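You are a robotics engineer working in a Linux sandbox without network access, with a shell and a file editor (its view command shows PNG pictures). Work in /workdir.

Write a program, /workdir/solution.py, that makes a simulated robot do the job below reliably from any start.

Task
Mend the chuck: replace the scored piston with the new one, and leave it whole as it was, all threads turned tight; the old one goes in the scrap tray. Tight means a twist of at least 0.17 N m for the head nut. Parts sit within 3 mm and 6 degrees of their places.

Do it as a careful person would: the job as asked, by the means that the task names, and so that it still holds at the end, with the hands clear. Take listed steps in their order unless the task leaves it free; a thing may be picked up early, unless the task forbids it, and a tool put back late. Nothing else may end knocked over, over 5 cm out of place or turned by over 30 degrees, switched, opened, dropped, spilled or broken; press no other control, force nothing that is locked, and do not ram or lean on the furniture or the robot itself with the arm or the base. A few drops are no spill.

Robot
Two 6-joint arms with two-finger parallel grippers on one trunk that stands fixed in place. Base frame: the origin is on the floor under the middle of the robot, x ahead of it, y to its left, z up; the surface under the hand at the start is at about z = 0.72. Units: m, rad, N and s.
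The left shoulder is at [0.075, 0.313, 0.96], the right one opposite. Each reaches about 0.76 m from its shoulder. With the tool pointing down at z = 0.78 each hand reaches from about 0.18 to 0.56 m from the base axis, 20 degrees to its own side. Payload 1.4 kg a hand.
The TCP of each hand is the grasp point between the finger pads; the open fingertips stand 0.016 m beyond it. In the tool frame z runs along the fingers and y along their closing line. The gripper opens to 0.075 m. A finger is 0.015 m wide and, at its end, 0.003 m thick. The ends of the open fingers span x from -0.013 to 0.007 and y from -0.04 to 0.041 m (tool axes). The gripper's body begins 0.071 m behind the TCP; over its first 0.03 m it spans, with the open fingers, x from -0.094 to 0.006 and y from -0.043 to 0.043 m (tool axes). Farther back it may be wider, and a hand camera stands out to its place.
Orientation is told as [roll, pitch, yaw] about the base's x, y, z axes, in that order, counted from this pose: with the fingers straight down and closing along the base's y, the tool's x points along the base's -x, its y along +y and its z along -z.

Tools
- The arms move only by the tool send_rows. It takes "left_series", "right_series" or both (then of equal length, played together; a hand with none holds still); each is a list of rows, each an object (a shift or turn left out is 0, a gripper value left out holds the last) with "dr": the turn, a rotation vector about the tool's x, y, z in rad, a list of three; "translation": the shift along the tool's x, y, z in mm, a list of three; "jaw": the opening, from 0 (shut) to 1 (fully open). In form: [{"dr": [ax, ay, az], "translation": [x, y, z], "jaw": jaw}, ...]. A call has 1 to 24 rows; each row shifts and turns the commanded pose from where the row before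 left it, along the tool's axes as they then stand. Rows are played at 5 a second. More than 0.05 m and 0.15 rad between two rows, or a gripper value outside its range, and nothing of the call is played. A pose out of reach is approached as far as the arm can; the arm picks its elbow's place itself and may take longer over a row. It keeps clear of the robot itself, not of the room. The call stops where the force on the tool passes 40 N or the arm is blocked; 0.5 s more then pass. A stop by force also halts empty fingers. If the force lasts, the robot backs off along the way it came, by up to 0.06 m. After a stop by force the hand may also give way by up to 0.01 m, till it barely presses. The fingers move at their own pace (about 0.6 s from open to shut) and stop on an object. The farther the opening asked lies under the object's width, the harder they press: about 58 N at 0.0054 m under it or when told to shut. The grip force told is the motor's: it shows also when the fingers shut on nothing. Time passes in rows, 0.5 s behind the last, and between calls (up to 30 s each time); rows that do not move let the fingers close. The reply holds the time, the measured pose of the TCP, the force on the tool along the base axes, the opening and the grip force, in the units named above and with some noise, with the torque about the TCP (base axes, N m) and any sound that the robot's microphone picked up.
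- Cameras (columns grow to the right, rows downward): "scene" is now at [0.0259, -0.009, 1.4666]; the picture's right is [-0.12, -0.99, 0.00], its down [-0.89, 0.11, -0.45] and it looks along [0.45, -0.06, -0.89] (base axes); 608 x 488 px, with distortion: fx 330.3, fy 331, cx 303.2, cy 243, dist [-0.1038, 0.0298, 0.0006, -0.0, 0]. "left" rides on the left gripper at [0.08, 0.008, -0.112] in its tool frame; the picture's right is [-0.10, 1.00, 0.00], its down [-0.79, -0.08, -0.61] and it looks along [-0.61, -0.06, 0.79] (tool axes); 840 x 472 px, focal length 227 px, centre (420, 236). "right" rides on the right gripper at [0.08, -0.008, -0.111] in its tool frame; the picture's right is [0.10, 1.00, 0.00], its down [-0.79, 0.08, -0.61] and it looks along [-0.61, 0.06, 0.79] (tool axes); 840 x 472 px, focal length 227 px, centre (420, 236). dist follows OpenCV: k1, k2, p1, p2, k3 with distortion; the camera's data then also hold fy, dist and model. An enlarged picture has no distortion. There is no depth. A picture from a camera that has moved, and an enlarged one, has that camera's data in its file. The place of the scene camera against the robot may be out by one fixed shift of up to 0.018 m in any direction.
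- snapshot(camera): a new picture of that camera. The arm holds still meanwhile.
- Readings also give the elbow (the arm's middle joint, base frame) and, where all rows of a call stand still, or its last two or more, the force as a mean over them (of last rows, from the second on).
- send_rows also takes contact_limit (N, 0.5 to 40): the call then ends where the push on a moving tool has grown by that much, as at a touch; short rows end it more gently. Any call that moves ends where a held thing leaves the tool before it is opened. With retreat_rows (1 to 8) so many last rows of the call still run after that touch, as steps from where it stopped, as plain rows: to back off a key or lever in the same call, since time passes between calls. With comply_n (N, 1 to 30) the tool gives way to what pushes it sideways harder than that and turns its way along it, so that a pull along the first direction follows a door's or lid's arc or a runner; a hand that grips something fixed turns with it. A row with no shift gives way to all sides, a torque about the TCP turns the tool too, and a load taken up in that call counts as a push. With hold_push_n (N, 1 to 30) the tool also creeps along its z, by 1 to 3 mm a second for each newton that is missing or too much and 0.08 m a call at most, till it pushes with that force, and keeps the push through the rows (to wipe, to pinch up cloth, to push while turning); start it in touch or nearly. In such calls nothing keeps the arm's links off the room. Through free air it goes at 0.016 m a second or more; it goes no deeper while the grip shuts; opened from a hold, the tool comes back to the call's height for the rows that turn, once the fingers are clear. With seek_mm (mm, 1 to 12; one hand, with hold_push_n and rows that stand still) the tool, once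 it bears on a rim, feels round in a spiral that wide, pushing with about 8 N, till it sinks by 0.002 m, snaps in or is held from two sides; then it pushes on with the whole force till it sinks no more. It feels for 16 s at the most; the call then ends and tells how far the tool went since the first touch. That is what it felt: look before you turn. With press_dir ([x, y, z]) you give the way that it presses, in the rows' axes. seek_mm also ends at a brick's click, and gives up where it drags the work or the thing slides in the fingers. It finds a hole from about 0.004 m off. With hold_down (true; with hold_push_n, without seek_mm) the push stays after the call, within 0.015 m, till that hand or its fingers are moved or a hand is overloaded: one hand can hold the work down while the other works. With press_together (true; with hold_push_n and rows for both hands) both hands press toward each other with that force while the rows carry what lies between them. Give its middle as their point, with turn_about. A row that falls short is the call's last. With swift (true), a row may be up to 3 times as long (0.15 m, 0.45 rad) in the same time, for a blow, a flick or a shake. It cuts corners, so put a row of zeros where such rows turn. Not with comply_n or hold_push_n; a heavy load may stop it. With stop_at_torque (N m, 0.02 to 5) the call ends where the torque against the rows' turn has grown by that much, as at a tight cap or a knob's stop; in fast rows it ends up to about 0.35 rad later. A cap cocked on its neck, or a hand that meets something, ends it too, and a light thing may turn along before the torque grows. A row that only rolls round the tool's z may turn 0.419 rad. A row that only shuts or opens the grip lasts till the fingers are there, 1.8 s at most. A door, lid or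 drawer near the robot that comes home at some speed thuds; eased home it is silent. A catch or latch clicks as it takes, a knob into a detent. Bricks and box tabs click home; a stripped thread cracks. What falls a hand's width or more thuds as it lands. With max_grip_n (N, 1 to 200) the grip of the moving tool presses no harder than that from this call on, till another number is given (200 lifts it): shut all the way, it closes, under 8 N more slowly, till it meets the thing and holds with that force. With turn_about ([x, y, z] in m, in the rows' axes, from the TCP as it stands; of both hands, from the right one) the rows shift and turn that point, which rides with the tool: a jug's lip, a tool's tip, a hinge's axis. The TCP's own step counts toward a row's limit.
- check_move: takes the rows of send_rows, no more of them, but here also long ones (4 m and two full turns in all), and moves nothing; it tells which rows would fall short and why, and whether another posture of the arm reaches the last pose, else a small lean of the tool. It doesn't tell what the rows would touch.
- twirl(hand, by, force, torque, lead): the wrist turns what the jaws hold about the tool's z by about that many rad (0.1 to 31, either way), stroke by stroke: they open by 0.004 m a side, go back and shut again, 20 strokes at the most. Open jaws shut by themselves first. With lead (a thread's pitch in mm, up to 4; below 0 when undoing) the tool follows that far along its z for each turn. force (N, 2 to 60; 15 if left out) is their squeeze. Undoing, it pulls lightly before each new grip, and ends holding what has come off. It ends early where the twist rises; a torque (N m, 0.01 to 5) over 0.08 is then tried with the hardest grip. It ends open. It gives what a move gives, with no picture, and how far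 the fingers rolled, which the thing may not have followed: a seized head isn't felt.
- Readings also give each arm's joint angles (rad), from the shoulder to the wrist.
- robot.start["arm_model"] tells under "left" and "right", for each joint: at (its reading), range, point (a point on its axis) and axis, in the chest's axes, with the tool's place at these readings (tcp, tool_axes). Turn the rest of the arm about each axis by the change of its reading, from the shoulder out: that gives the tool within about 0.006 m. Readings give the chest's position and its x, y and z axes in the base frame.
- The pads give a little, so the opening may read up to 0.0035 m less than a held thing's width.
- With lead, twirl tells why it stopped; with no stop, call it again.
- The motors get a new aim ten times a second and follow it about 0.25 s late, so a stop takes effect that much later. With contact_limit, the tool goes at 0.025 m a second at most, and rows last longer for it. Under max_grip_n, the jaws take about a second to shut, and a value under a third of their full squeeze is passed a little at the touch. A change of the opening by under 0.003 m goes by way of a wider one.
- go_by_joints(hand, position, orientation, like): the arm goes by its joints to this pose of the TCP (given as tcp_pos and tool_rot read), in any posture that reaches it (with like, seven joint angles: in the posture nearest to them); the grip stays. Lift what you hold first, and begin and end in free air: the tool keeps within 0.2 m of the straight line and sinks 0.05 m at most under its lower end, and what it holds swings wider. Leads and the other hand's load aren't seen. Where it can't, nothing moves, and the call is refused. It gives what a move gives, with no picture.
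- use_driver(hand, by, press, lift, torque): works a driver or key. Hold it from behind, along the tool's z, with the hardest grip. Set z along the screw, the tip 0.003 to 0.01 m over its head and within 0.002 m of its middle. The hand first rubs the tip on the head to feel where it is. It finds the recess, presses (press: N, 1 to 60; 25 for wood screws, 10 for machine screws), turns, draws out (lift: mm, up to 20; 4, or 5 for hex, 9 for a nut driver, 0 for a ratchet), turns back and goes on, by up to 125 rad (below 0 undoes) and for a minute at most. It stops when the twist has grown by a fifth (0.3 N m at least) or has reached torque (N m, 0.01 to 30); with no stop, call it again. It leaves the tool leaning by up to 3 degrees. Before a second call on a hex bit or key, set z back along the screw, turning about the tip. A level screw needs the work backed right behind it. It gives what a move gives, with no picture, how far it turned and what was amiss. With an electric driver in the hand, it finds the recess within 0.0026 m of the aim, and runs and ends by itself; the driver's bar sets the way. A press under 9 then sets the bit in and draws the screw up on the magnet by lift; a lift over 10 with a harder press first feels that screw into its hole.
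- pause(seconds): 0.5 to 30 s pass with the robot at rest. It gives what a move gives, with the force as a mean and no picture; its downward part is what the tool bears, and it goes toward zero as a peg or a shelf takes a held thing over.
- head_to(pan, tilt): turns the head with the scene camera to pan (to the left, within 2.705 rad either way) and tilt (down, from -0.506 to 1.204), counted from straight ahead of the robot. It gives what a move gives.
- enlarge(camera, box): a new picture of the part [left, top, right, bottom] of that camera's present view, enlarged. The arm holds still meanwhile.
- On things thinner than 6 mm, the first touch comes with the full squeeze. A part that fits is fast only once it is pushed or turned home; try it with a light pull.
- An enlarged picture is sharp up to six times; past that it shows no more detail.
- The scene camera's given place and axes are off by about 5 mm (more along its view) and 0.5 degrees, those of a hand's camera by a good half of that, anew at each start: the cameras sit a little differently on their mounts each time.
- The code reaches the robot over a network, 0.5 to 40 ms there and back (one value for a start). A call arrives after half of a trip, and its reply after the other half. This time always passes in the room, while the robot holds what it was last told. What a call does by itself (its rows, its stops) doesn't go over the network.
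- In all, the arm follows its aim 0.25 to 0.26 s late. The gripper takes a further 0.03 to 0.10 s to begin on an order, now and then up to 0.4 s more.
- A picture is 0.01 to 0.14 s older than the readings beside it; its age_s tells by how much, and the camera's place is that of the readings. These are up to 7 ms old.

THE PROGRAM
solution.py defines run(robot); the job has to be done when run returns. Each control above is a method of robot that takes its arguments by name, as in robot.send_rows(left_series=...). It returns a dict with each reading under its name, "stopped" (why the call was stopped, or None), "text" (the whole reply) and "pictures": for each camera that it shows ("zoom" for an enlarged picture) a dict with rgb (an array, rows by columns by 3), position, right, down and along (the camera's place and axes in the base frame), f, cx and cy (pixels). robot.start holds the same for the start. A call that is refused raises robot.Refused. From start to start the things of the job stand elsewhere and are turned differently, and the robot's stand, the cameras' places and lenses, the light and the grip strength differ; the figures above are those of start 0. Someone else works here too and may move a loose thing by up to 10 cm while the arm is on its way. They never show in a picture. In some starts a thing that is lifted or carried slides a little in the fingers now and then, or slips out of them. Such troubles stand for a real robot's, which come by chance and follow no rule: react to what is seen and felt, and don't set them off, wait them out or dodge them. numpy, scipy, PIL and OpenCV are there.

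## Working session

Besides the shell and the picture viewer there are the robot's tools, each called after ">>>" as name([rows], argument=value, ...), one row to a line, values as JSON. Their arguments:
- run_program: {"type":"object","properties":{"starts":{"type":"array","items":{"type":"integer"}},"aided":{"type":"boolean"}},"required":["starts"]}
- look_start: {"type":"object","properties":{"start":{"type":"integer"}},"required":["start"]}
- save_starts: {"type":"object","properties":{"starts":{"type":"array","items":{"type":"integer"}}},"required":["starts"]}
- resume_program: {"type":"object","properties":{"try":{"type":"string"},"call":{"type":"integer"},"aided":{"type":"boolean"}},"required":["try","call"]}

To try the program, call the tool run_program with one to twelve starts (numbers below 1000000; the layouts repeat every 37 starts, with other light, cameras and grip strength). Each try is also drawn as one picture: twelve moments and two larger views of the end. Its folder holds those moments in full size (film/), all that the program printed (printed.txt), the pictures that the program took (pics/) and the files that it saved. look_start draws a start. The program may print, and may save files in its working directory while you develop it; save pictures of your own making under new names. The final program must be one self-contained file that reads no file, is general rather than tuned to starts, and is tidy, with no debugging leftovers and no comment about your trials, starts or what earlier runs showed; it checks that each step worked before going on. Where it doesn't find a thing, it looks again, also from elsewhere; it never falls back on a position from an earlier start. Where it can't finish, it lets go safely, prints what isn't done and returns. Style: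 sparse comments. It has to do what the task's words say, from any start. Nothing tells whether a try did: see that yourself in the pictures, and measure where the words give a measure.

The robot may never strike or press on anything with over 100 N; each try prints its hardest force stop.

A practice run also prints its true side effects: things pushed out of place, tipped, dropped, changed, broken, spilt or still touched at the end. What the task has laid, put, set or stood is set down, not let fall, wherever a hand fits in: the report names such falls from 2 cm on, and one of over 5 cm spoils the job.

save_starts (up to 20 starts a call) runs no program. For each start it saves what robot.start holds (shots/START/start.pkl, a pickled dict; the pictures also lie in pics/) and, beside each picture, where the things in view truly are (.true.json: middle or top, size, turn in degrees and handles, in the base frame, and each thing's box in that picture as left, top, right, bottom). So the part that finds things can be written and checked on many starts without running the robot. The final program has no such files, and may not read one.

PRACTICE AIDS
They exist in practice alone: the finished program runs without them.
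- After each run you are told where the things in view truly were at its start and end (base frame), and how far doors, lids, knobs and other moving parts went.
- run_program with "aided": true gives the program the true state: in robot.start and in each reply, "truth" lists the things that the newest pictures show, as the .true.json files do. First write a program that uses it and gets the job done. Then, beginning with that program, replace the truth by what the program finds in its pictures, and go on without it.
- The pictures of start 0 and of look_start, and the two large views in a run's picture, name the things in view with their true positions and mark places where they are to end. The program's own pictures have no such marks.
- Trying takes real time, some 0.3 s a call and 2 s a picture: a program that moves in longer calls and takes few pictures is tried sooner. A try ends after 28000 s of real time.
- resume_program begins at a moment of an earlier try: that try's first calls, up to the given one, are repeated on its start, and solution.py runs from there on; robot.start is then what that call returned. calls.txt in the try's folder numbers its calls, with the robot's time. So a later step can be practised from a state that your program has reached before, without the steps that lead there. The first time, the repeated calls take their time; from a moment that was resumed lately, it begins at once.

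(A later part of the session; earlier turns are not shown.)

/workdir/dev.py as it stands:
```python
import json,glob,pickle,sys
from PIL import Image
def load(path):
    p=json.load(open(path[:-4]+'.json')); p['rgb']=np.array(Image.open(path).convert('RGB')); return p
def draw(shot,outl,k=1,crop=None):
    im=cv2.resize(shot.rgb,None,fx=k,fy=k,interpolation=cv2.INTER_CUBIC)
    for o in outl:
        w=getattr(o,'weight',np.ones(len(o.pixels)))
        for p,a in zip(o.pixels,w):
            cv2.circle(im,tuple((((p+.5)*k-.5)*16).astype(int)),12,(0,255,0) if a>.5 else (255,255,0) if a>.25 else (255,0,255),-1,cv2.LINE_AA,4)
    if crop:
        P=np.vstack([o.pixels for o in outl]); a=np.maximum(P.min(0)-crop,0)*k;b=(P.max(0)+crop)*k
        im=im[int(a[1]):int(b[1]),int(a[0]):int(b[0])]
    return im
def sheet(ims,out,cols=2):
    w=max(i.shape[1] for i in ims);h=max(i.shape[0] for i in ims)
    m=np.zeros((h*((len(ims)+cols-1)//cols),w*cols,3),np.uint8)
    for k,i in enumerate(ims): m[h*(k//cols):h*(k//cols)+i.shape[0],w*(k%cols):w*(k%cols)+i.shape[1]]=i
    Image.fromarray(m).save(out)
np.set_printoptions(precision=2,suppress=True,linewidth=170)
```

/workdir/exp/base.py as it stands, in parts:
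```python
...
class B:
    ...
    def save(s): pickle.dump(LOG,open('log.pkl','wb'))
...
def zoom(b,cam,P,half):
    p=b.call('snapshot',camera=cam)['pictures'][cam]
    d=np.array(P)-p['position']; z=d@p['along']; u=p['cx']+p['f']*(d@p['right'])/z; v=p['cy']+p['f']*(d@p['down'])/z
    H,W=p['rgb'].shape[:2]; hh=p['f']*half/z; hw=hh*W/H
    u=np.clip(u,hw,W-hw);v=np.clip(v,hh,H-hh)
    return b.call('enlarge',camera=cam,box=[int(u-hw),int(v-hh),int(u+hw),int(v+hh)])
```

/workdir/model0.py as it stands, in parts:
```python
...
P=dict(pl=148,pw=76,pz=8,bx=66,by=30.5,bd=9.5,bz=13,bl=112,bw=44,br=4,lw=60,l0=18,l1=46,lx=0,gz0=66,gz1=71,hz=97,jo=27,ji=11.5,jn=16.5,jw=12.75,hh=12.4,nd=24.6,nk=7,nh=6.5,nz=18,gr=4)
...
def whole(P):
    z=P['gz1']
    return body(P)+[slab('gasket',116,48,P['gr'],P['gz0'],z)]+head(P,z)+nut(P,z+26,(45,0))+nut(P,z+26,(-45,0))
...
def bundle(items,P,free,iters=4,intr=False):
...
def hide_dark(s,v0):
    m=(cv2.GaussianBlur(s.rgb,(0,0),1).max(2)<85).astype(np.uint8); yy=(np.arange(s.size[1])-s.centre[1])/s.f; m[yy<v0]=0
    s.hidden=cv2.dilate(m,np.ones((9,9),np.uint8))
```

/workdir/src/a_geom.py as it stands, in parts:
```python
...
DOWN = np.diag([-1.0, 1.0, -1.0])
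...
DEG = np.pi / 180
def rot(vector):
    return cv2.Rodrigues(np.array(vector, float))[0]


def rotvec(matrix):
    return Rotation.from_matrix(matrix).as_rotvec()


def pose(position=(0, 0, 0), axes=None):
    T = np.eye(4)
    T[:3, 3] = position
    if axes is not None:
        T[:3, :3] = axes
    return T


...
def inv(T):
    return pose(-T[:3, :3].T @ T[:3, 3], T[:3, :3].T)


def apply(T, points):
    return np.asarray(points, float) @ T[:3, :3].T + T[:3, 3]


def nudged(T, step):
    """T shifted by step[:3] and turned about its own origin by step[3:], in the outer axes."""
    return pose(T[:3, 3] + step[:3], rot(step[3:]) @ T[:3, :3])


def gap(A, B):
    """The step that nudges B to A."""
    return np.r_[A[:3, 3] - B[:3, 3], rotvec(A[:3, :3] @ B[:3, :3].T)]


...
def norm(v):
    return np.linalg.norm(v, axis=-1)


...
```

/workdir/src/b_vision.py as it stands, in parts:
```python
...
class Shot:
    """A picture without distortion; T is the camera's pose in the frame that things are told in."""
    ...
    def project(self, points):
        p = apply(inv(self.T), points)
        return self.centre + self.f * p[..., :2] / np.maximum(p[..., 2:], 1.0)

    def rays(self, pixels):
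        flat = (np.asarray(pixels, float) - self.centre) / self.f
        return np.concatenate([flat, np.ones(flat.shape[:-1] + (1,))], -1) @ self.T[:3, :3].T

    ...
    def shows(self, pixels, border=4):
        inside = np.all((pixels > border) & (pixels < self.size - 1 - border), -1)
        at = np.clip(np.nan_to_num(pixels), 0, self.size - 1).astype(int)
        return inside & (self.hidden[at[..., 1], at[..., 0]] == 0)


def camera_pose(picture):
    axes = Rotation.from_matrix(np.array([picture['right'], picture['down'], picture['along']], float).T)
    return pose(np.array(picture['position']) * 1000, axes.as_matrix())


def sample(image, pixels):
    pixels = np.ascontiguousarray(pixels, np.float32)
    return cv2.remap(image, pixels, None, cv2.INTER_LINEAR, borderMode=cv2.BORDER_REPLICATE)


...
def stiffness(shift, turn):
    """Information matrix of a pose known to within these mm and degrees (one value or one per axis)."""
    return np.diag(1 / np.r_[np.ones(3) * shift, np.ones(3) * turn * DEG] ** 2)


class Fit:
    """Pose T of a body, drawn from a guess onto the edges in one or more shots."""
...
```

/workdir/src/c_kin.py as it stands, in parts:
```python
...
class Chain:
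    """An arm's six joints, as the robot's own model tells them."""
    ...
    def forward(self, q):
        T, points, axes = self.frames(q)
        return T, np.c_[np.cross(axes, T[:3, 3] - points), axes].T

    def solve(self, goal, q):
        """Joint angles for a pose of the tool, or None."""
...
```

```bash
cd /workdir; cat >> model0.py <<'E'
P.update(pl=149.3,pw=78,pz=8.3,bx=66.3,by=31.1,bd=9.4,bz=12.1,bl=112,bw=44,br=3,lw=60,l0=21.6,l1=50,gz0=66.5,jo=26.9,ji=11.4,jn=16.6,jw=12.7,hh=11.5,nd=25,nk=8.9,nh=6.3,nz=17.8,gr=3)
E
cat > t2.py <<'E'
for f in ['src/a_geom.py','src/b_vision.py','src/c_kin.py','dev.py','model0.py']: exec(open(f).read())
items=[];meta=[]
for d in sorted(glob.glob('runs/006_*')):
    st,C,h=pickle.load(open(d+'/start.pkl','rb')); L=pickle.load(open(d+'/log.pkl','rb')); files=sorted(glob.glob(d+'/pics/*zoom.png'))
    rd=[L[i-1][3] for i,l in enumerate(L) if l[1]=='enlarge']
    for path,r in list(zip(files,rd))[4:]:
        s=Shot(load(path)); hide_dark(s,-0.17)
        f=Fit([s],whole(P),C,stiffness(20,6),search=25,slack=3); f=Fit([s],whole(P),f.T,stiffness(20,6))
        items.append([s,whole,f.T,d]); meta.append((d,r,f.score))
    print(d,np.array([m[2] for m in meta if m[0]==d]))
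sub=[i for k,(i,m) in enumerate(zip(items,meta)) if m[2]>.6 and k%3==0]
free=[k for k in P if k not in('gz1','hz')]
bundle(sub,P,free,3)
out=[]
for i,m in zip(items,meta):
    f=Fit([i[0]],whole(P),i[2],stiffness(20,6)); out.append((m[0],m[1],i[0].T,f.T,f.info,f.score))
pickle.dump(out,open('cal6.pkl','wb'))
bundle(sub,P,free,2,True)
E
python3 t2.py
```

```text
runs/006_start0 [0.68 0.69 0.7  0.67 0.69 0.69 0.72 0.7  0.67 0.7  0.7  0.69 0.67 0.7  0.69 0.69 0.68 0.75 0.71 0.68 0.7  0.71 0.69 0.7  0.7  0.69 0.7  0.7  0.69 0.7  0.69 0.71]
runs/006_start1 [0.74 0.75 0.73 0.69 0.73 0.74 0.77 0.62 0.58 0.62 0.67 0.53 0.65 0.76 0.75 0.75 0.76 0.73 0.75 0.74 0.76 0.77 0.72 0.76 0.72]
runs/006_start23 [0.82 0.74 0.74 0.61 0.67 0.66 0.68 0.66 0.64 0.73 0.56 0.44 0.82 0.73 0.7  0.72 0.73 0.73 0.83 0.83 0.83 0.83 0.83 0.82 0.82 0.82 0.83 0.8  0.83 0.83 0.74 0.83]
runs/006_start4 [0.7  0.72 0.73 0.71 0.68 0.68 0.73 0.74 0.69 0.71 0.74 0.73 0.67 0.72 0.72 0.71 0.7  0.73 0.73 0.68 0.69 0.7  0.68 0.69 0.69 0.69 0.7  0.71 0.69 0.7  0.69 0.69]
runs/006_start5 [0.76 0.74 0.71 0.71 0.64 0.74 0.68 0.74 0.7  0.72 0.48 0.76 0.74 0.69 0.73 0.74 0.68 0.74 0.73 0.73 0.82 0.79 0.81 0.79 0.82 0.83 0.81 0.82 0.82 0.8  0.82 0.8 ]
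runs/006_start9 [0.73 0.42 0.73 0.69 0.62 0.69 0.59 0.7  0.7  0.61 0.62 0.73 0.62 0.69 0.32 0.7  0.66 0.24 0.71 0.72 0.67 0.67 0.68 0.68 0.67 0.67 0.68 0.69 0.68 0.68 0.56 0.68]
rms 0.719 [0.68 0.67 0.71 0.7  0.67 0.69 0.71 0.71 0.7  0.7  0.69 0.75 0.73 0.62 0.67 0.76 0.76 0.74 0.73 0.81 0.6  0.68 0.73 0.82 0.72 0.82 0.83 0.81 0.79 0.73 0.72 0.68 0.74
 0.74 0.72 0.7  0.68 0.68 0.69 0.69 0.69 0.71 0.73 0.7  0.76 0.73 0.74 0.82 0.79 0.81 0.8  0.73 0.69 0.61 0.62 0.71 0.71 0.67 0.67 0.68]  
rms 0.509 [0.7  0.67 0.72 0.72 0.68 0.69 0.72 0.72 0.71 0.72 0.71 0.76 0.74 0.63 0.69 0.76 0.76 0.76 0.74 0.79 0.61 0.69 0.74 0.81 0.73 0.83 0.83 0.81 0.8  0.79 0.73 0.69 0.76
 0.74 0.73 0.71 0.68 0.69 0.69 0.7  0.7  0.71 0.75 0.7  0.77 0.73 0.74 0.82 0.78 0.81 0.8  0.73 0.7  0.63 0.63 0.72 0.71 0.68 0.69 0.7 ]  
rms 0.496 [0.71 0.67 0.72 0.72 0.68 0.69 0.72 0.73 0.72 0.72 0.72 0.76 0.74 0.64 0.69 0.77 0.75 0.74 0.74 0.81 0.62 0.7  0.74 0.82 0.73 0.83 0.83 0.81 0.8  0.84 0.73 0.69 0.76
 0.74 0.73 0.71 0.69 0.69 0.7  0.7  0.69 0.71 0.75 0.71 0.76 0.73 0.75 0.82 0.78 0.81 0.8  0.74 0.7  0.63 0.63 0.72 0.72 0.68 0.67 0.68]  
pl=148.89(0.04) pw=78.52(0.04) pz=8.42(0.03) bx=66.39(0.02) by=31.24(0.02) bd=9.11(0.02) bz=11.68(0.05) bl=112.25(0.05) bw=44.86(0.04) br=3.02(0.05) lw=60.13(0.03) l0=21.59(0.05) l1=49.98(0.04) lx=0.02(0.02) gz0=66.45(0.03) jo=26.87(0.02) ji=11.25(0.04) jn=16.63(0.05) jw=12.81(0.02) hh=11.89(0.04) nd=25.06(0.01) nk=8.52(0.04) nh=6.80(0.03) nz=17.66(0.03) gr=2.74(0.15)
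rms 0.495 [0.71 0.67 0.72 0.72 0.68 0.69 0.73 0.73 0.72 0.72 0.71 0.76 0.74 0.64 0.69 0.75 0.75 0.75 0.74 0.81 0.63 0.69 0.74 0.82 0.73 0.83 0.83 0.81 0.8  0.84 0.73 0.69 0.76
 0.74 0.74 0.71 0.69 0.7  0.7  0.71 0.7  0.71 0.75 0.71 0.77 0.73 0.75 0.82 0.78 0.81 0.8  0.75 0.71 0.64 0.63 0.73 0.72 0.67 0.67 0.69] [ 0.03 -0.02  0.08 -0.17  0.67 -0.33  0.03 -0.21  0.49  0.05  0.06  0.28  0.03  0.06  0.47 -0.34 -0.23  0.48] [0.19 0.11 0.13 0.4  0.17 0.27 0.22 0.16 0.16 0.17 0.11 0.13 0.17 0.14 0.13 0.19 0.14 0.15]
rms 0.495 [0.71 0.67 0.73 0.72 0.68 0.69 0.73 0.73 0.72 0.73 0.72 0.77 0.74 0.63 0.69 0.77 0.76 0.76 0.75 0.81 0.62 0.7  0.74 0.82 0.73 0.83 0.83 0.81 0.8  0.84 0.73 0.69 0.76
 0.74 0.74 0.7  0.69 0.7  0.7  0.71 0.7  0.72 0.75 0.71 0.77 0.73 0.75 0.82 0.79 0.82 0.8  0.75 0.71 0.64 0.63 0.73 0.72 0.68 0.67 0.7 ] [ 0.1   0.01 -0.01  0.09  0.1  -0.63  0.05 -0.    0.05  0.02  0.    0.08  0.05 -0.04  0.12 -0.09 -0.1   0.13] [0.19 0.11 0.13 0.41 0.17 0.28 0.23 0.16 0.16 0.17 0.11 0.13 0.17 0.14 0.13 0.19 0.14 0.15]
pl=148.68(0.06) pw=78.32(0.04) pz=8.71(0.03) bx=66.32(0.03) by=31.25(0.02) bd=9.11(0.02) bz=11.80(0.05) bl=112.18(0.06) bw=45.01(0.04) br=3.09(0.06) lw=60.08(0.04) l0=21.75(0.05) l1=50.14(0.04) lx=0.01(0.02) gz0=66.46(0.03) jo=26.87(0.02) ji=11.26(0.04) jn=16.64(0.05) jw=12.82(0.02) hh=11.90(0.04) nd=25.08(0.01) nk=8.54(0.04) nh=6.81(0.03) nz=17.67(0.03) gr=2.73(0.15)
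```

```bash
cd /workdir; cat > t3.py <<'E'
for f in ['src/a_geom.py','src/b_vision.py','src/c_kin.py','dev.py','model0.py']: exec(open(f).read())
D=pickle.load(open('cal6.pkl','rb')); U=np.array([1,1,1,DEG,DEG,DEG])
for d in sorted({x[0] for x in D}):
    st,C,h=pickle.load(open(d+'/start.pkl','rb')); ch=Chain(st,h)
    rows=[];ys=[];Q=[];Js=[];Ws=[]
    for _,r,Tc,T,info,sc in [x for x in D if x[0]==d and x[5]>.6]:
        q=np.array(r[h+'_joint angles'])[ch.JOINTS]; Tt,J=ch.forward(q)
        true=C@inv(T)@Tt; e=gap(true,Tt)
        A=np.zeros((6,12)); A[:,:6]=J; A[:3,6:9]=Tt[:3,:3]; A[3:,9:]=Tt[:3,:3]
        rows.append(A);ys.append(e);Q.append(q);Js.append(J)
    W=np.tile(1/(U*[1,1,1,.3,.3,.3]),len(ys)); A=np.vstack(rows)*W[:,None]; y=np.concatenate(ys)*W
    x=np.linalg.solve(A.T@A+np.diag(1/np.r_[[3*DEG]*6,[3]*3,[.5*DEG]*3]**2),A.T@y)
    res=np.array([e-a@x for a,e in zip(rows,ys)])
    print(d,'off',x[:6]/DEG,'mount',x[6:]/U,'rms',res.std(0)/U)
    if d[-2:] in('t0','t4'):
        for q,J,e in zip(Q,Js,res): print('   ',np.round(q/DEG).astype(int),e/U,(np.linalg.solve(J,e)+x[:6])/DEG)
E
python3 t3.py
```

```text
runs/006_start0 off [ 0.47 -1.6   2.53 -2.89  0.32 -0.48] mount [-1.26  1.04 -3.12  0.25  0.06 -0.01] rms [0.78 1.05 0.98 0.12 0.12 0.14]
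    [14 45 66 71 84 14] [-1.89  0.83 -1.82  0.02 -0.14 -0.07] [ 0.45 -2.23  4.01 -3.86  0.37 -0.57]
    [18 40 73 69 92 -3] [-1.53  1.82 -1.66 -0.13  0.05  0.18] [ 0.23 -2.02  3.62 -3.54  0.18 -0.55]
    [ 26  31  87  61  89 -15] [-0.51  0.92 -0.87  0.2  -0.04  0.13] [ 0.45 -1.68  2.88 -3.1   0.51 -0.38]
    [ 26  18 105  58  87 -36] [-0.32 -0.04  1.43 -0.08 -0.24  0.11] [ 0.5  -1.99  2.66 -2.89  0.35 -0.34]
    [ 30  13 110  47  84 -52] [ 0.25 -0.14  1.41  0.2  -0.15  0.11] [ 0.6  -1.66  2.29 -2.63  0.6  -0.28]
    [ 31  25  98  57  91 -72] [-0.28 -0.19 -0.08 -0.01 -0.11  0.13] [ 0.53 -1.68  2.68 -3.04  0.37 -0.29]
    [  20    9  114   48   91 -105] [-0.08 -1.01  1.86  0.1  -0.09 -0.14] [ 0.7  -1.74  2.28 -2.55  0.45 -0.42]
    [ 19  16 108  56  91 -91] [-0.32 -1.63  0.86  0.04 -0.17 -0.04] [ 0.8  -1.74  2.53 -2.89  0.42 -0.19]
    [ 31  33  84  65  88 -58] [-0.03 -0.22 -1.36  0.07 -0.38  0.11] [ 0.59 -1.77  3.11 -3.6   0.57 -0.23]
    [ 25  35  83  63  94 -43] [-1.48 -0.59 -1.32 -0.13 -0.13 -0.13] [ 0.62 -1.96  3.38 -3.55  0.26 -0.47]
    [ 31  26  91  66  89 -16] [-0.07 -0.3  -0.9   0.19 -0.02  0.12] [ 0.57 -1.45  2.55 -2.98  0.47 -0.25]
    [22 42 64 73 85 -4] [-2.3   0.11 -1.9   0.27 -0.12 -0.04] [ 0.68 -2.21  3.99 -3.76  0.62 -0.32]
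    [ 8 30 86 65 85  3] [-1.17  1.03 -0.53 -0.26 -0.06 -0.18] [ 0.26 -1.94  3.17 -3.25  0.08 -0.87]
    [ 8 27 89 62 84 25] [-0.44  2.13  0.18 -0.04  0.04  0.09] [ 0.14 -1.75  2.72 -2.87  0.27 -0.72]
    [13 39 73 70 91 51] [-1.04  2.03 -1.18 -0.13 -0.04  0.16] [ 0.18 -2.02  3.51 -3.52  0.2  -0.62]
    [15 34 78 67 91 74] [-0.96  1.54 -1.06  0.09 -0.1   0.06] [ 0.34 -1.96  3.33 -3.4   0.43 -0.55]
    [  6  22 102  51  87  86] [ 0.05  1.21  0.81 -0.07 -0.23 -0.16] [ 0.25 -1.83  2.69 -3.03  0.24 -0.86]
    [ 21  17 107  57  88  82] [ 0.99 -1.28  0.62  0.19 -0.27  0.26] [ 0.74 -1.6   2.3  -2.87  0.57  0.06]
    [  9  25 100  57  87  39] [ 0.4   0.91  0.25 -0.19 -0.2  -0.11] [ 0.26 -1.74  2.66 -3.08  0.17 -0.81]
    [ 9 30 89 62 85  9] [-0.48  1.08 -0.56 -0.16 -0.22 -0.11] [ 0.29 -1.92  3.12 -3.37  0.19 -0.78]
    [ 20  21 102  57  90  20] [ 0.39  0.21  0.53 -0.03  0.1   0.1 ] [ 0.37 -1.51  2.3  -2.66  0.25 -0.48]
    [ 21  21 103  56  90  21] [-0.01 -1.31  0.6  -0.09 -0.01 -0.16] [ 0.65 -1.58  2.36 -2.77  0.23 -0.46]
    [ 20  21 103  56  90  20] [ 0.62 -0.08  0.7  -0.02  0.04  0.15] [ 0.42 -1.51  2.24 -2.66  0.29 -0.39]
    [ 21  21 103  56  90  21] [-0.2  -1.11  0.35 -0.09  0.08 -0.16] [ 0.62 -1.54  2.37 -2.75  0.21 -0.5 ]
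    [ 21  21 102  57  90  21] [-0.32 -1.17  0.54 -0.06  0.01 -0.14] [ 0.65 -1.62  2.43 -2.78  0.26 -0.44]
    [ 21  22 103  56  90  21] [ 0.14 -1.15  0.4  -0.07  0.05 -0.1 ] [ 0.61 -1.5   2.3  -2.73  0.24 -0.45]
    [ 21  21 103  56  90  21] [-0.05 -1.1   0.47  0.07  0.03 -0.16] [ 0.68 -1.52  2.3  -2.7   0.37 -0.43]
    [ 20  21 103  56  90  20] [ 1.01 -0.15  0.64 -0.16 -0.07  0.16] [ 0.36 -1.56  2.3  -2.82  0.19 -0.44]
    [ 20  21 103  56  90  20] [ 0.67  0.18  0.19 -0.02  0.09  0.09] [ 0.37 -1.43  2.27 -2.71  0.27 -0.5 ]
    [ 21  21 103  56  90  21] [ 0.03 -1.    0.59  0.   -0.01 -0.1 ] [ 0.64 -1.57  2.35 -2.74  0.33 -0.42]
    [ 20  21 103  56  90  21] [ 0.68  0.01  0.55 -0.02  0.04  0.15] [ 0.4  -1.49  2.25 -2.69  0.29 -0.41]
    [ 21  21 103  56  90  20] [-0.35 -1.12  0.33  0.03  0.09 -0.18] [ 0.68 -1.51  2.35 -2.69  0.32 -0.45]
runs/006_start1 off [ 0.35  0.66 -0.53  0.47  1.25 -2.09] mount [ 1.45  2.02 -5.09  0.02  0.18 -0.1 ] rms [0.71 1.03 0.61 0.2  0.17 0.15]
runs/006_start23 off [ 1.34 -1.86  3.34 -4.03  2.06  1.54] mount [ 0.58 -1.38 -2.59 -0.11  0.33 -0.01] rms [0.76 0.94 0.58 0.17 0.2  0.2 ]
runs/006_start4 off [ 1.04 -1.6   2.96 -3.56  1.3   1.9 ] mount [ 3.72  0.08 -9.12  0.21 -0.09 -0.05] rms [0.49 1.13 0.76 0.11 0.12 0.13]
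    [ 9 31 89 62 85  9] [-1.01  0.47 -1.69  0.06 -0.1  -0.06] [ 1.03 -1.79  3.64 -4.12  1.37  1.83]
    [13 26 95 60 92 -8] [-1.34  1.87 -1.2  -0.07  0.14  0.18] [ 0.74 -1.76  3.51 -3.83  1.2   1.78]
    [ 22  17 107  54  89 -19] [-0.5  -0.18 -0.45  0.17 -0.06  0.03] [ 1.18 -1.63  3.12 -3.68  1.48  2.07]
    [ 22   4 122  55  87 -41] [-0.7  -1.32  1.28 -0.14 -0.2  -0.1 ] [ 1.33 -1.98  3.01 -3.48  1.24  2.1 ]
    [ 26  -1 126  46  83 -56] [ 0.34 -0.78  1.4   0.23 -0.11  0.15] [ 1.32 -1.57  2.61 -3.28  1.62  2.3 ]
    [ 28  11 116  52  91 -76] [ 0.34 -0.46 -0.14  0.04 -0.01  0.23] [ 1.1  -1.43  2.8  -3.55  1.34  2.19]
    [  13   -4  128   48   90 -112] [ 0.28 -0.74  1.49  0.19 -0.01 -0.14] [ 1.29 -1.61  2.63 -3.19  1.5   1.99]
    [ 13   3 123  53  90 -98] [-0.08 -0.26  0.46  0.06 -0.08  0.14] [ 1.15 -1.67  2.94 -3.53  1.38  2.15]
    [ 28  19 105  58  88 -61] [ 0.3  -0.04 -0.76  0.05 -0.2   0.18] [ 1.07 -1.59  3.13 -3.9   1.42  2.12]
    [ 21  21 104  55  94 -47] [-0.95 -0.21 -0.88 -0.18 -0.12 -0.03] [ 1.07 -1.85  3.49 -4.    1.17  1.9 ]
    [ 28  12 110  61  90 -19] [ 0.13 -1.46 -0.03  0.01 -0.14  0.12] [ 1.28 -1.53  2.86 -3.65  1.35  2.27]
    [18 26 89 64 85 -8] [-1.21 -0.06 -1.44  0.29 -0.06 -0.05] [ 1.24 -1.75  3.51 -3.93  1.6   2.04]
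    [  1  19 102  60  86  -4] [-0.79  1.46 -0.57 -0.17  0.24 -0.11] [ 0.73 -1.5   3.01 -3.44  1.13  1.48]
    [  1  16 105  58  83  18] [-0.27  1.94  0.14 -0.01  0.17  0.1 ] [ 0.69 -1.52  2.85 -3.33  1.28  1.65]
    [ 7 26 94 62 91 45] [-0.65  2.   -0.84 -0.07  0.02  0.18] [ 0.7  -1.74  3.38 -3.83  1.23  1.73]
    [ 9 21 98 61 91 68] [-0.73  1.59 -0.8   0.07 -0.04  0.09] [ 0.84 -1.8   3.41 -3.84  1.37  1.79]
    [ -2  12 116  48  86  78] [ 0.03  1.26  0.21  0.03 -0.16 -0.09] [ 0.82 -1.71  3.04 -3.67  1.3   1.58]
    [ 15   4 123  55  88  75] [ 0.61 -2.09  0.89  0.09 -0.37  0.08] [ 1.54 -1.78  2.87 -3.64  1.45  2.49]
    [  1  14 115  54  87  30] [-0.37  0.43 -0.17 -0.02 -0.14 -0.11] [ 0.96 -1.77  3.19 -3.75  1.29  1.71]
    [  1  19 105  57  85   2] [-0.54  2.2  -0.23 -0.1  -0.16  0.11] [ 0.61 -1.84  3.32 -3.81  1.21  1.58]
    [ 15   8 119  53  90  14] [-0.08 -0.16  0.53 -0.04 -0.08  0.06] [ 1.05 -1.73  2.97 -3.52  1.28  1.98]
    [ 15   8 120  53  90  15] [-0.1  -1.55  0.68 -0.04 -0.01 -0.17] [ 1.34 -1.61  2.8  -3.41  1.26  2.04]
    [ 14   8 120  53  90  14] [ 0.13 -0.23  0.29 -0.04  0.05  0.04] [ 1.04 -1.55  2.84 -3.44  1.24  1.94]
    [ 15   8 119  53  90  15] [-0.46 -1.2   0.34 -0.06 -0.05 -0.16] [ 1.29 -1.7   2.99 -3.54  1.25  1.99]
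    [ 15   8 119  53  90  15] [-0.5  -0.92  0.37 -0.04 -0.11 -0.2 ] [ 1.26 -1.78  3.06 -3.59  1.28  1.92]
    [ 14   9 120  52  90  14] [ 0.   -0.84  0.16 -0.1  -0.05 -0.16] [ 1.17 -1.62  2.94 -3.58  1.21  1.87]
    [ 15   8 119  53  90  15] [-0.11 -1.19  0.34  0.09  0.04 -0.16] [ 1.34 -1.52  2.79 -3.4   1.37  2.04]
    [ 14   8 119  52  90  14] [ 0.27 -0.01  0.39 -0.05  0.06  0.09] [ 0.98 -1.54  2.8  -3.42  1.23  1.93]
    [ 14   9 119  53  90  14] [ 0.21  0.05  0.46 -0.01  0.06  0.09] [ 0.99 -1.55  2.8  -3.39  1.27  1.94]
    [ 15   8 119  52  90  15] [ 0.13 -0.84  0.07  0.05 -0.01 -0.1 ] [ 1.24 -1.52  2.85 -3.52  1.35  2.  ]
    [ 14   8 119  52  90  15] [0.33 0.   0.24 0.01 0.08 0.06] [ 1.   -1.48  2.78 -3.41  1.29  1.93]
    [ 15   8 119  52  90  14] [-0.24 -0.97  0.31 -0.01  0.   -0.18] [ 1.26 -1.61  2.9  -3.48  1.29  1.94]
runs/006_start5 off [-1.34  0.78 -0.37  0.21 -2.94 -2.45] mount [-2.7  -1.79  0.77 -0.37  0.14  0.11] rms [0.48 1.29 0.43 0.18 0.14 0.25]
runs/006_start9 off [-0.28 -0.33  1.1  -0.8   0.81  5.38] mount [-1.16 -0.35 -0.4  -0.26  0.18 -0.14] rms [0.71 0.94 0.61 0.09 0.12 0.12]
```

```bash
cd /workdir; cat > t4.py <<'E'
for f in ['src/a_geom.py','src/b_vision.py','src/c_kin.py','dev.py','model0.py']: exec(open(f).read())
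def toolpose(r,h): return pose(np.array(r[h+'_tcp_pos'])*1000,Rotation.from_euler('xyz',r[h+'_tool_rot']).as_matrix()@DOWN)
for h in('left','right'):
  M=[]
  for s in range(37):
    r=pickle.load(open(f'shots/{s}/start.pkl','rb')); m=inv(toolpose(r,h))@camera_pose(r['pictures'][h]); M.append(np.r_[m[:3,3],rotvec(m[:3,:3])/DEG])
  print(np.mean(M,0).round(3).tolist(),np.std(M,0))
ims=[]
for d in sorted(glob.glob('runs/006_*')):
    st,C,h=pickle.load(open(d+'/start.pkl','rb')); L=pickle.load(open(d+'/log.pkl','rb')); files=sorted(glob.glob(d+'/pics/*zoom.png'))
    rd=[L[i-1][3] for i,l in enumerate(L) if l[1]=='enlarge']; M=[]
    for path,r in zip(files,rd):
        m=inv(toolpose(r,h))@camera_pose(json.load(open(path[:-4]+'.json'))); M.append(np.r_[m[:3,3],rotvec(m[:3,:3])/DEG])
    m=inv(toolpose(st,h))@camera_pose(st['pictures'][h])
    print(d,np.mean(M,0),np.std(M,0),m[:3,3],[r[h+'_grip_width'] for r in rd[:4]])
    ims.append(load(files[2])['rgb'][::2,::2])
s=Shot(load('runs/005_start0/pics/011_zoom.png'))
sheet(ims,'pics/b.png',3)
Image.fromarray(cv2.resize((255*(s.rgb/255)**.6).astype(np.uint8),None,fx=2,fy=2,interpolation=cv2.INTER_CUBIC)).save('pics/a.png')
E
python3 t4.py
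```

```text
[80.115, 7.878, -113.042, -28.451, -31.378, 91.753] [0.57 0.62 0.27 0.09 0.06 0.07]
[80.034, -7.774, -111.118, -30.573, -27.749, 81.088] [0.49 0.41 0.22 0.07 0.05 0.06]
runs/006_start0 [  80.31    7.39 -112.74  -28.5   -31.4    91.83] [0.48 0.25 0.14 0.04 0.06 0.04] [  80.22    7.26 -112.9 ] [0.075, 0.045, 0.0251, 0.0081]
runs/006_start1 [  80.39   -7.97 -111.23  -30.64  -27.64   81.13] [0.15 0.26 0.15 0.05 0.06 0.05] [  80.33   -7.52 -111.47] [0.0751, 0.0451, 0.0251, 0.0081]
runs/006_start23 [  80.67    7.83 -113.2   -28.53  -31.38   91.72] [0.37 0.46 0.16 0.06 0.07 0.04] [  80.87    8.14 -113.28] [0.075, 0.045, 0.025, 0.008]
runs/006_start4 [  80.35    8.43 -113.2   -28.5   -31.38   91.81] [0.43 0.45 0.17 0.05 0.06 0.03] [  80.33    8.63 -113.08] [0.075, 0.045, 0.025, 0.0081]
runs/006_start5 [  80.45    7.26 -113.26  -28.41  -31.4    91.73] [0.6  0.39 0.2  0.06 0.05 0.04] [  80.86    7.1  -113.7 ] [0.075, 0.0449, 0.0251, 0.008]
runs/006_start9 [  79.96    8.44 -112.99  -28.3   -31.39   91.87] [0.45 0.26 0.2  0.06 0.09 0.04] [  80.19    8.51 -112.78] [0.075, 0.0451, 0.0251, 0.0079]
```

View /workdir/pics/a.png

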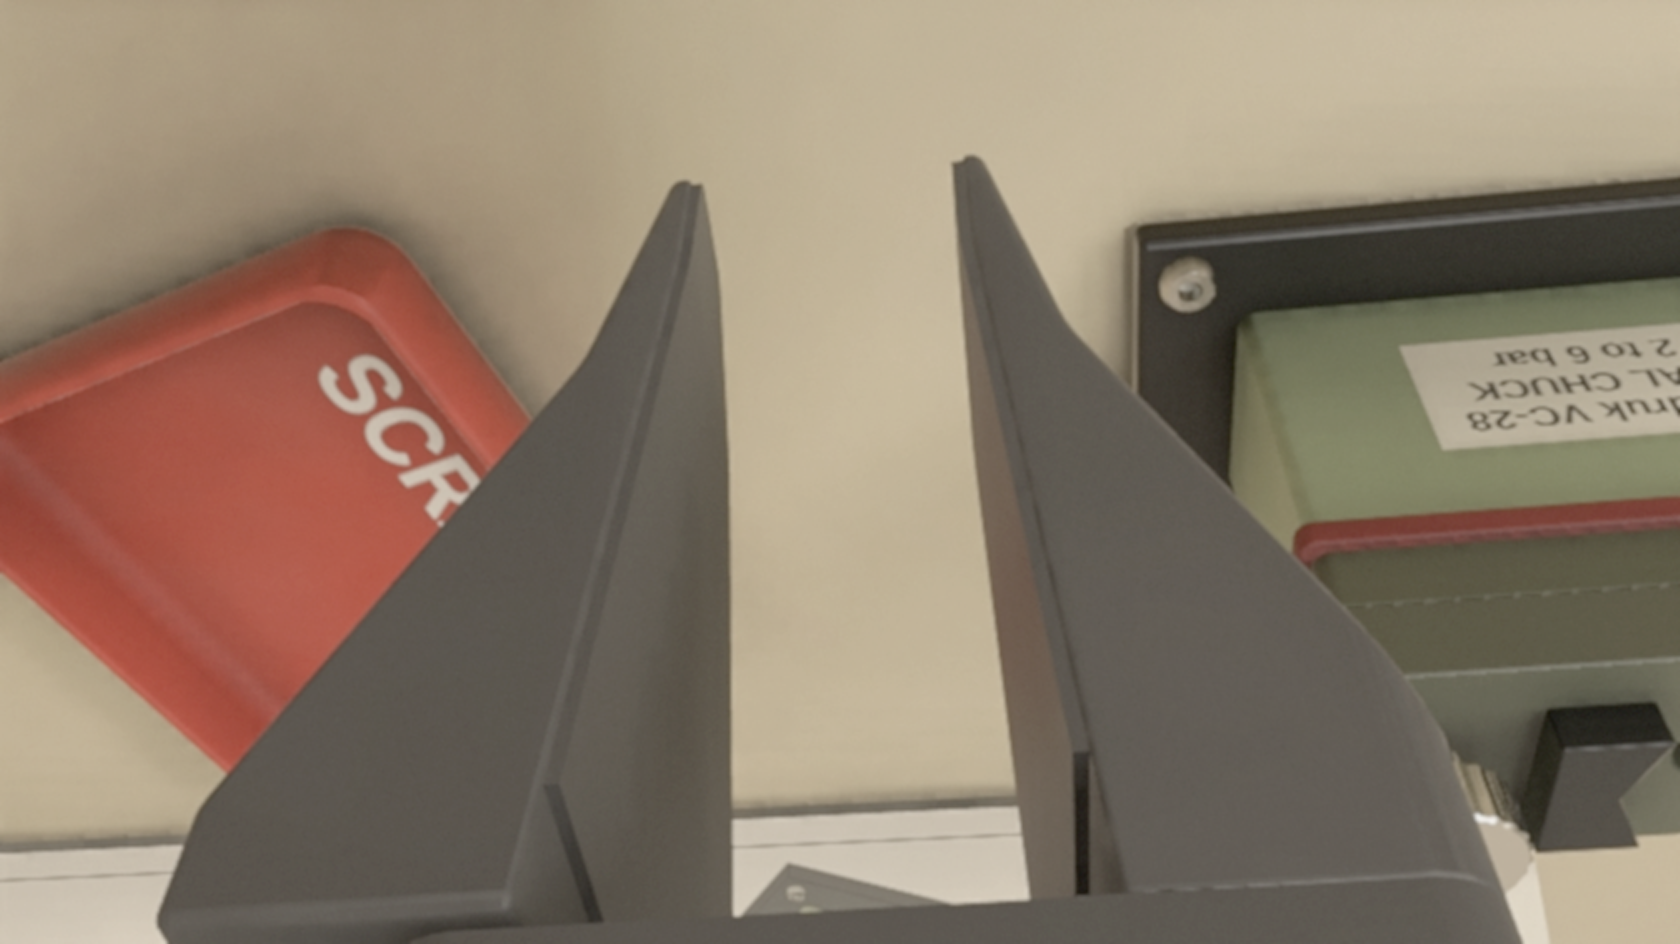

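```bash
cd /workdir; cat > t4.py <<'E'
for f in ['src/a_geom.py','src/b_vision.py','src/c_kin.py','dev.py','model0.py']: exec(open(f).read())
from scipy.optimize import least_squares
MOUNT={'left':pose([80.1,7.85,-113.05],rot(np.array([-28.451,-31.378,91.753])*DEG)),'right':pose([80.1,-7.85,-111.12],rot(np.array([-30.573,-27.749,81.088])*DEG))}
s=Shot(load('runs/005_start0/pics/011_zoom.png'),MOUNT['left'])
for u,v in [(672,188),(588,355),(560,390),(400,572),(300,690),(205,805),(160,915),(980,160),(1065,320),(1230,488),(1370,635),(1450,750),(1520,940)]:
    r=s.rays(np.array([u,v])/2); print((s.T[:3,3]+r*(5-s.T[0,3])/r[0]).round(1),end=' ')
print()
cams=[]
for d in sorted(glob.glob('runs/006_*')):
    st,C,h=pickle.load(open(d+'/start.pkl','rb')); files=sorted(glob.glob(d+'/pics/*zoom.png'))[:4]
    cams.append([h,[(Shot(load(p)),w) for p,w in zip(files,[75,45,25.05,8.05])],np.zeros(6)])
ZI=[16,8,0,-12,-24]; ZO=[14.5,4,-8,-12,-24,-36,-44,-50]
def wire(p):
    xi=p[:5];yo=p[5:13];x0,sl,xt,yi=p[13:17]
    inner=np.array([(x,yi,z) for x,z in zip(xi,ZI)][::-1]+[(xt,yi,16)])
    outer=np.array([(x0,0.6,16),(x0,2.0,16)]+[(x0+sl*(16-z),y,z) for y,z in zip(yo,ZO)])
    V=np.vstack([inner,outer]); N=[5,5,4,4,4,0,3,0,6,6,2,6,6,4,3]
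    pts=[];tan=[]
    for a,b,n in zip(V[:-1],V[1:],N):
        for k in range(n): pts.append(a+(b-a)*(k+.5)/n); tan.append((b-a)/norm(b-a))
    return np.array(pts),np.array(tan),V
p=np.r_[[-3,-8,-13,-22,-33],[2.8,4.5,7,9,16,22,26,28],5,0,4.5,0.]
def proj(p,h,m,s,w):
    pts,tan,_=wire(p); s.T=nudged(MOUNT[h],m); out=[];nr=[]
    for sg in(1,-1):
        P=(pts+(0,w/2,0))*(1,sg,1); a=s.project(P); t=s.project(P+.1*tan*(1,sg,1))-a; t/=norm(t)[:,None]; out.append(a); nr.append(t[:,::-1]*(1,-1)*sg)
    return np.vstack(out),np.vstack(nr)
def find(s,px,n,reach):
    t=np.arange(-reach-2,reach+3); L=sample(s.smooth,px[:,None]+t[None,:,None]*n[:,None]).mean(-1); g=L[:,2:]-L[:,:-2]
    gg=g[:,1:-1]*(L[:,:-4]<110); k=gg.argmax(1)+1; i=np.arange(len(k)); a,b,c=g[i,k-1],g[i,k],g[i,k+1]
    off=t[1:-1][k]+np.clip(.5*(a-c)/np.minimum(a-2*b+c,-1e-6),-1,1)
    return px+off[:,None]*n,(b>12)&(b>=a)&(b>=c)&s.shows(px)
def solve(cams,p,reach,freep):
    obs=[]
    for h,sh,m in cams:
        o=[]
        for s,w in sh:
            px,n=proj(p,h,m,s,w); q,ok=find(s,px,n,reach); o.append((q,n,ok))
        obs.append(o)
    sd=np.r_[[2.5]*3,[.3*DEG]*3]
    def res(x):
        pp=x[:len(p)] if freep else p; ms=x[-6*len(cams):].reshape(-1,6); R=[(ms/sd).ravel()*2,(pp-p)*.1]
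        for (h,sh,_),m,o in zip(cams,ms,obs):
            for (s,w),(q,n,ok) in zip(sh,o): R.append((((proj(pp,h,m,s,w)[0]-q)*n).sum(1))[ok])
        return np.concatenate(R)
    r=least_squares(res,np.r_[p if freep else [],np.concatenate([c[2] for c in cams])],loss='cauchy',f_scale=max(.5,reach/8),x_scale='jac',max_nfev=8)
    for c,m in zip(cams,r.x[-6*len(cams):].reshape(-1,6)): c[2]=m
    return (r.x[:len(p)] if freep else p),np.median(abs(r.fun))
for reach,fp in [(45,0),(25,0),(15,1),(6,1),(3,1)]:
    p,e=solve(cams,p,reach,fp); print(reach,e)
print(wire(p)[2].round(2).tolist())
U=np.array([1,1,1,DEG,DEG,DEG])
for c in cams: print(c[0],c[2]/U)
class O: pass
ims=[]
for s,w in cams[0][1]:
    o=O(); o.pixels=proj(p,cams[0][0],cams[0][2],s,w)[0]; ims.append(draw(s,[o]))
sheet(ims,'pics/a.png')
for h in('left','right'):
    M=[]
    for k in range(37):
        c=[[h,[(Shot(pickle.load(open(f'shots/{k}/start.pkl','rb'))['pictures'][h]),75)],np.zeros(6)]]
        for reach in(14,6,2): _,e=solve(c,p,reach,0)
        M.append(np.r_[c[0][2]/U,e])
    print(h,np.mean(M,0),np.std(M,0),np.abs(M).max(0))
pickle.dump((p,[c[2] for c in cams]),open('finger.pkl','wb'))
E
python3 t4.py
```

```text
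[  5.  -15.4  17.7] [  5.  -20.2  -8.2] [  5.  -21.9 -12.7] [  5.  -30.5 -32.5] [  5.  -34.8 -43.1] [  5.  -38.3 -52. ] [  5.  -38.5 -59.6] [ 5.  13.8 18.1] [ 5.  18.7 -8.6] [  5.   27.7 -30.1] [  5.   33.6 -44.5] [  5.   35.7 -53.7] [  5.   35.5 -66. ] 
45 6.6998487028983895
25 2.4806384065338767
15 1.4007436360656904
6 0.2787808301941155
3 0.2084736766004
[[-28.89, 0.06, -24.0], [-24.01, 0.06, -12.0], [-18.1, 0.06, 0.0], [-12.56, 0.06, 8.0], [-6.16, 0.06, 16.0], [5.57, 0.06, 16.0], [4.25, 0.6, 16.0], [4.25, 2.0, 16.0], [4.41, 2.94, 14.5], [5.53, 4.82, 4.0], [6.81, 6.92, -8.0], [7.23, 7.83, -12.0], [8.51, 12.84, -24.0], [9.79, 17.82, -36.0], [10.64, 21.2, -44.0], [11.28, 23.03, -50.0]]
left [ 9.54  1.21  8.74  0.17 -5.72  0.17]
right [11.75  0.91  6.55 -0.05 -5.72  0.01]
left [11.82 -1.46 11.15  0.02 -5.77 -0.07]
left [15.26 -0.22  6.06  0.16 -5.77  0.01]
left [ 7.41 -1.83 13.8  -0.36 -5.85 -0.  ]
left [ 9.31 -0.44 10.73 -0.2  -5.5   0.12]
left [10.09  0.51 10.78  0.04 -5.58  0.03  0.08] [2.43 1.51 2.28 0.14 0.2  0.1  0.02] [15.3   3.78 14.84  0.38  6.09  0.48  0.14]
right [10.09  0.03  8.45 -0.06 -5.65 -0.03  0.07] [3.14 1.92 2.76 0.18 0.17 0.13 0.02] [17.12  4.2  16.39  0.68  5.93  0.65  0.1 ]
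```

View /workdir/pics/a.png

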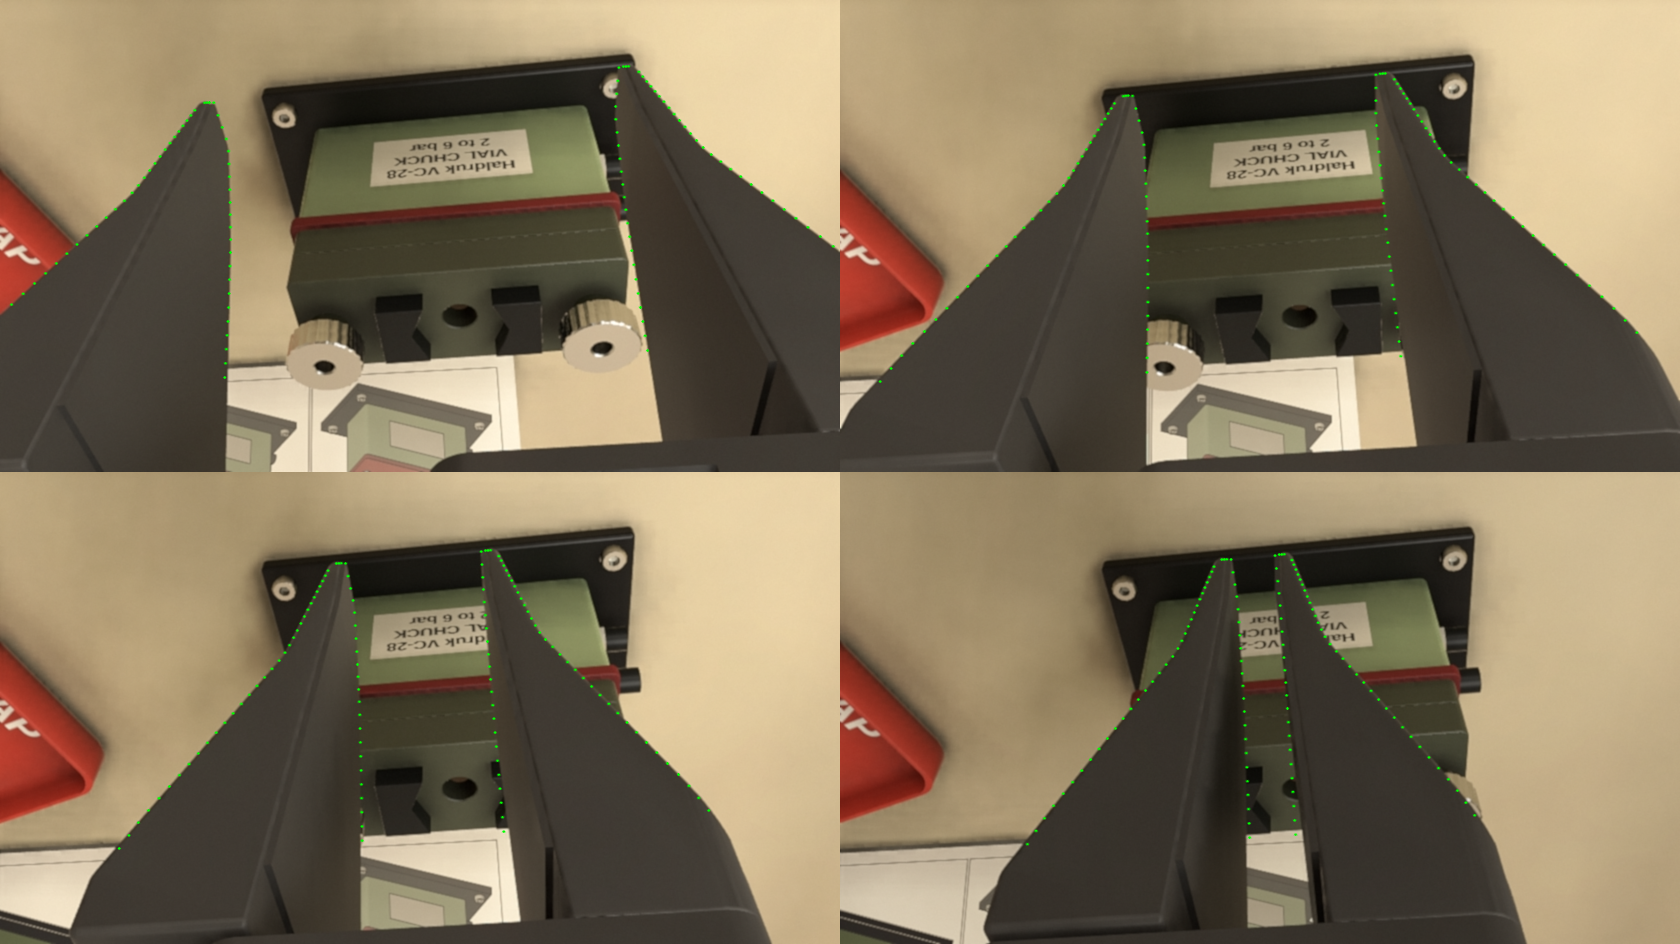

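```bash
cd /workdir; cat > t5.py <<'E'
for f in ['src/a_geom.py','dev.py']: exec(open(f).read())
MOUNT={'left':pose([80.1,7.85,-113.05],rot(np.array([-28.451,-31.378,91.753])*DEG)),'right':pose([80.1,-7.85,-111.12],rot(np.array([-30.573,-27.749,81.088])*DEG))}
V=[[-28.89, 0.06, -24.0], [-24.01, 0.06, -12.0], [-18.1, 0.06, 0.0], [-12.56, 0.06, 8.0], [-6.16, 0.06, 16.0], [5.57, 0.06, 16.0], [4.25, 0.6, 16.0], [4.25, 2.0, 16.0], [4.41, 2.94, 14.5], [5.53, 4.82, 4.0], [6.81, 6.92, -8.0], [7.23, 7.83, -12.0], [8.51, 12.84, -24.0], [9.79, 17.82, -36.0], [10.64, 21.2, -44.0], [11.28, 23.03, -50.0]]
for h,m in [('left',[10.09,0,10.78,0,-5.61*DEG,0]),('right',[10.09,0,8.45,0,-5.61*DEG,0])]:
    G=MOUNT[h]@inv(nudged(MOUNT[h],np.array(m))); print(apply(G,V).round(2).tolist())
E
python3 t5.py
```

```text
[[-30.76, 0.06, -23.51], [-24.73, 0.06, -12.05], [-17.67, 0.06, -0.68], [-11.38, 0.06, 6.74], [-4.23, 0.06, 14.07], [7.45, 0.06, 12.93], [6.13, 0.6, 13.05], [6.13, 2.0, 13.05], [6.15, 2.94, 11.55], [6.23, 4.82, 0.99], [6.33, 6.92, -11.08], [6.36, 7.83, -15.1], [6.46, 12.84, -27.17], [6.56, 17.82, -39.24], [6.63, 21.2, -47.28], [6.68, 23.03, -53.32]]
[[-30.72, 0.06, -21.19], [-24.69, 0.06, -9.72], [-17.63, 0.06, 1.64], [-11.34, 0.06, 9.06], [-4.19, 0.06, 16.4], [7.49, 0.06, 15.25], [6.17, 0.6, 15.38], [6.17, 2.0, 15.38], [6.18, 2.94, 13.87], [6.27, 4.82, 3.32], [6.37, 6.92, -8.75], [6.4, 7.83, -12.77], [6.5, 12.84, -24.84], [6.6, 17.82, -36.91], [6.67, 21.2, -44.95], [6.72, 23.03, -50.99]]
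```

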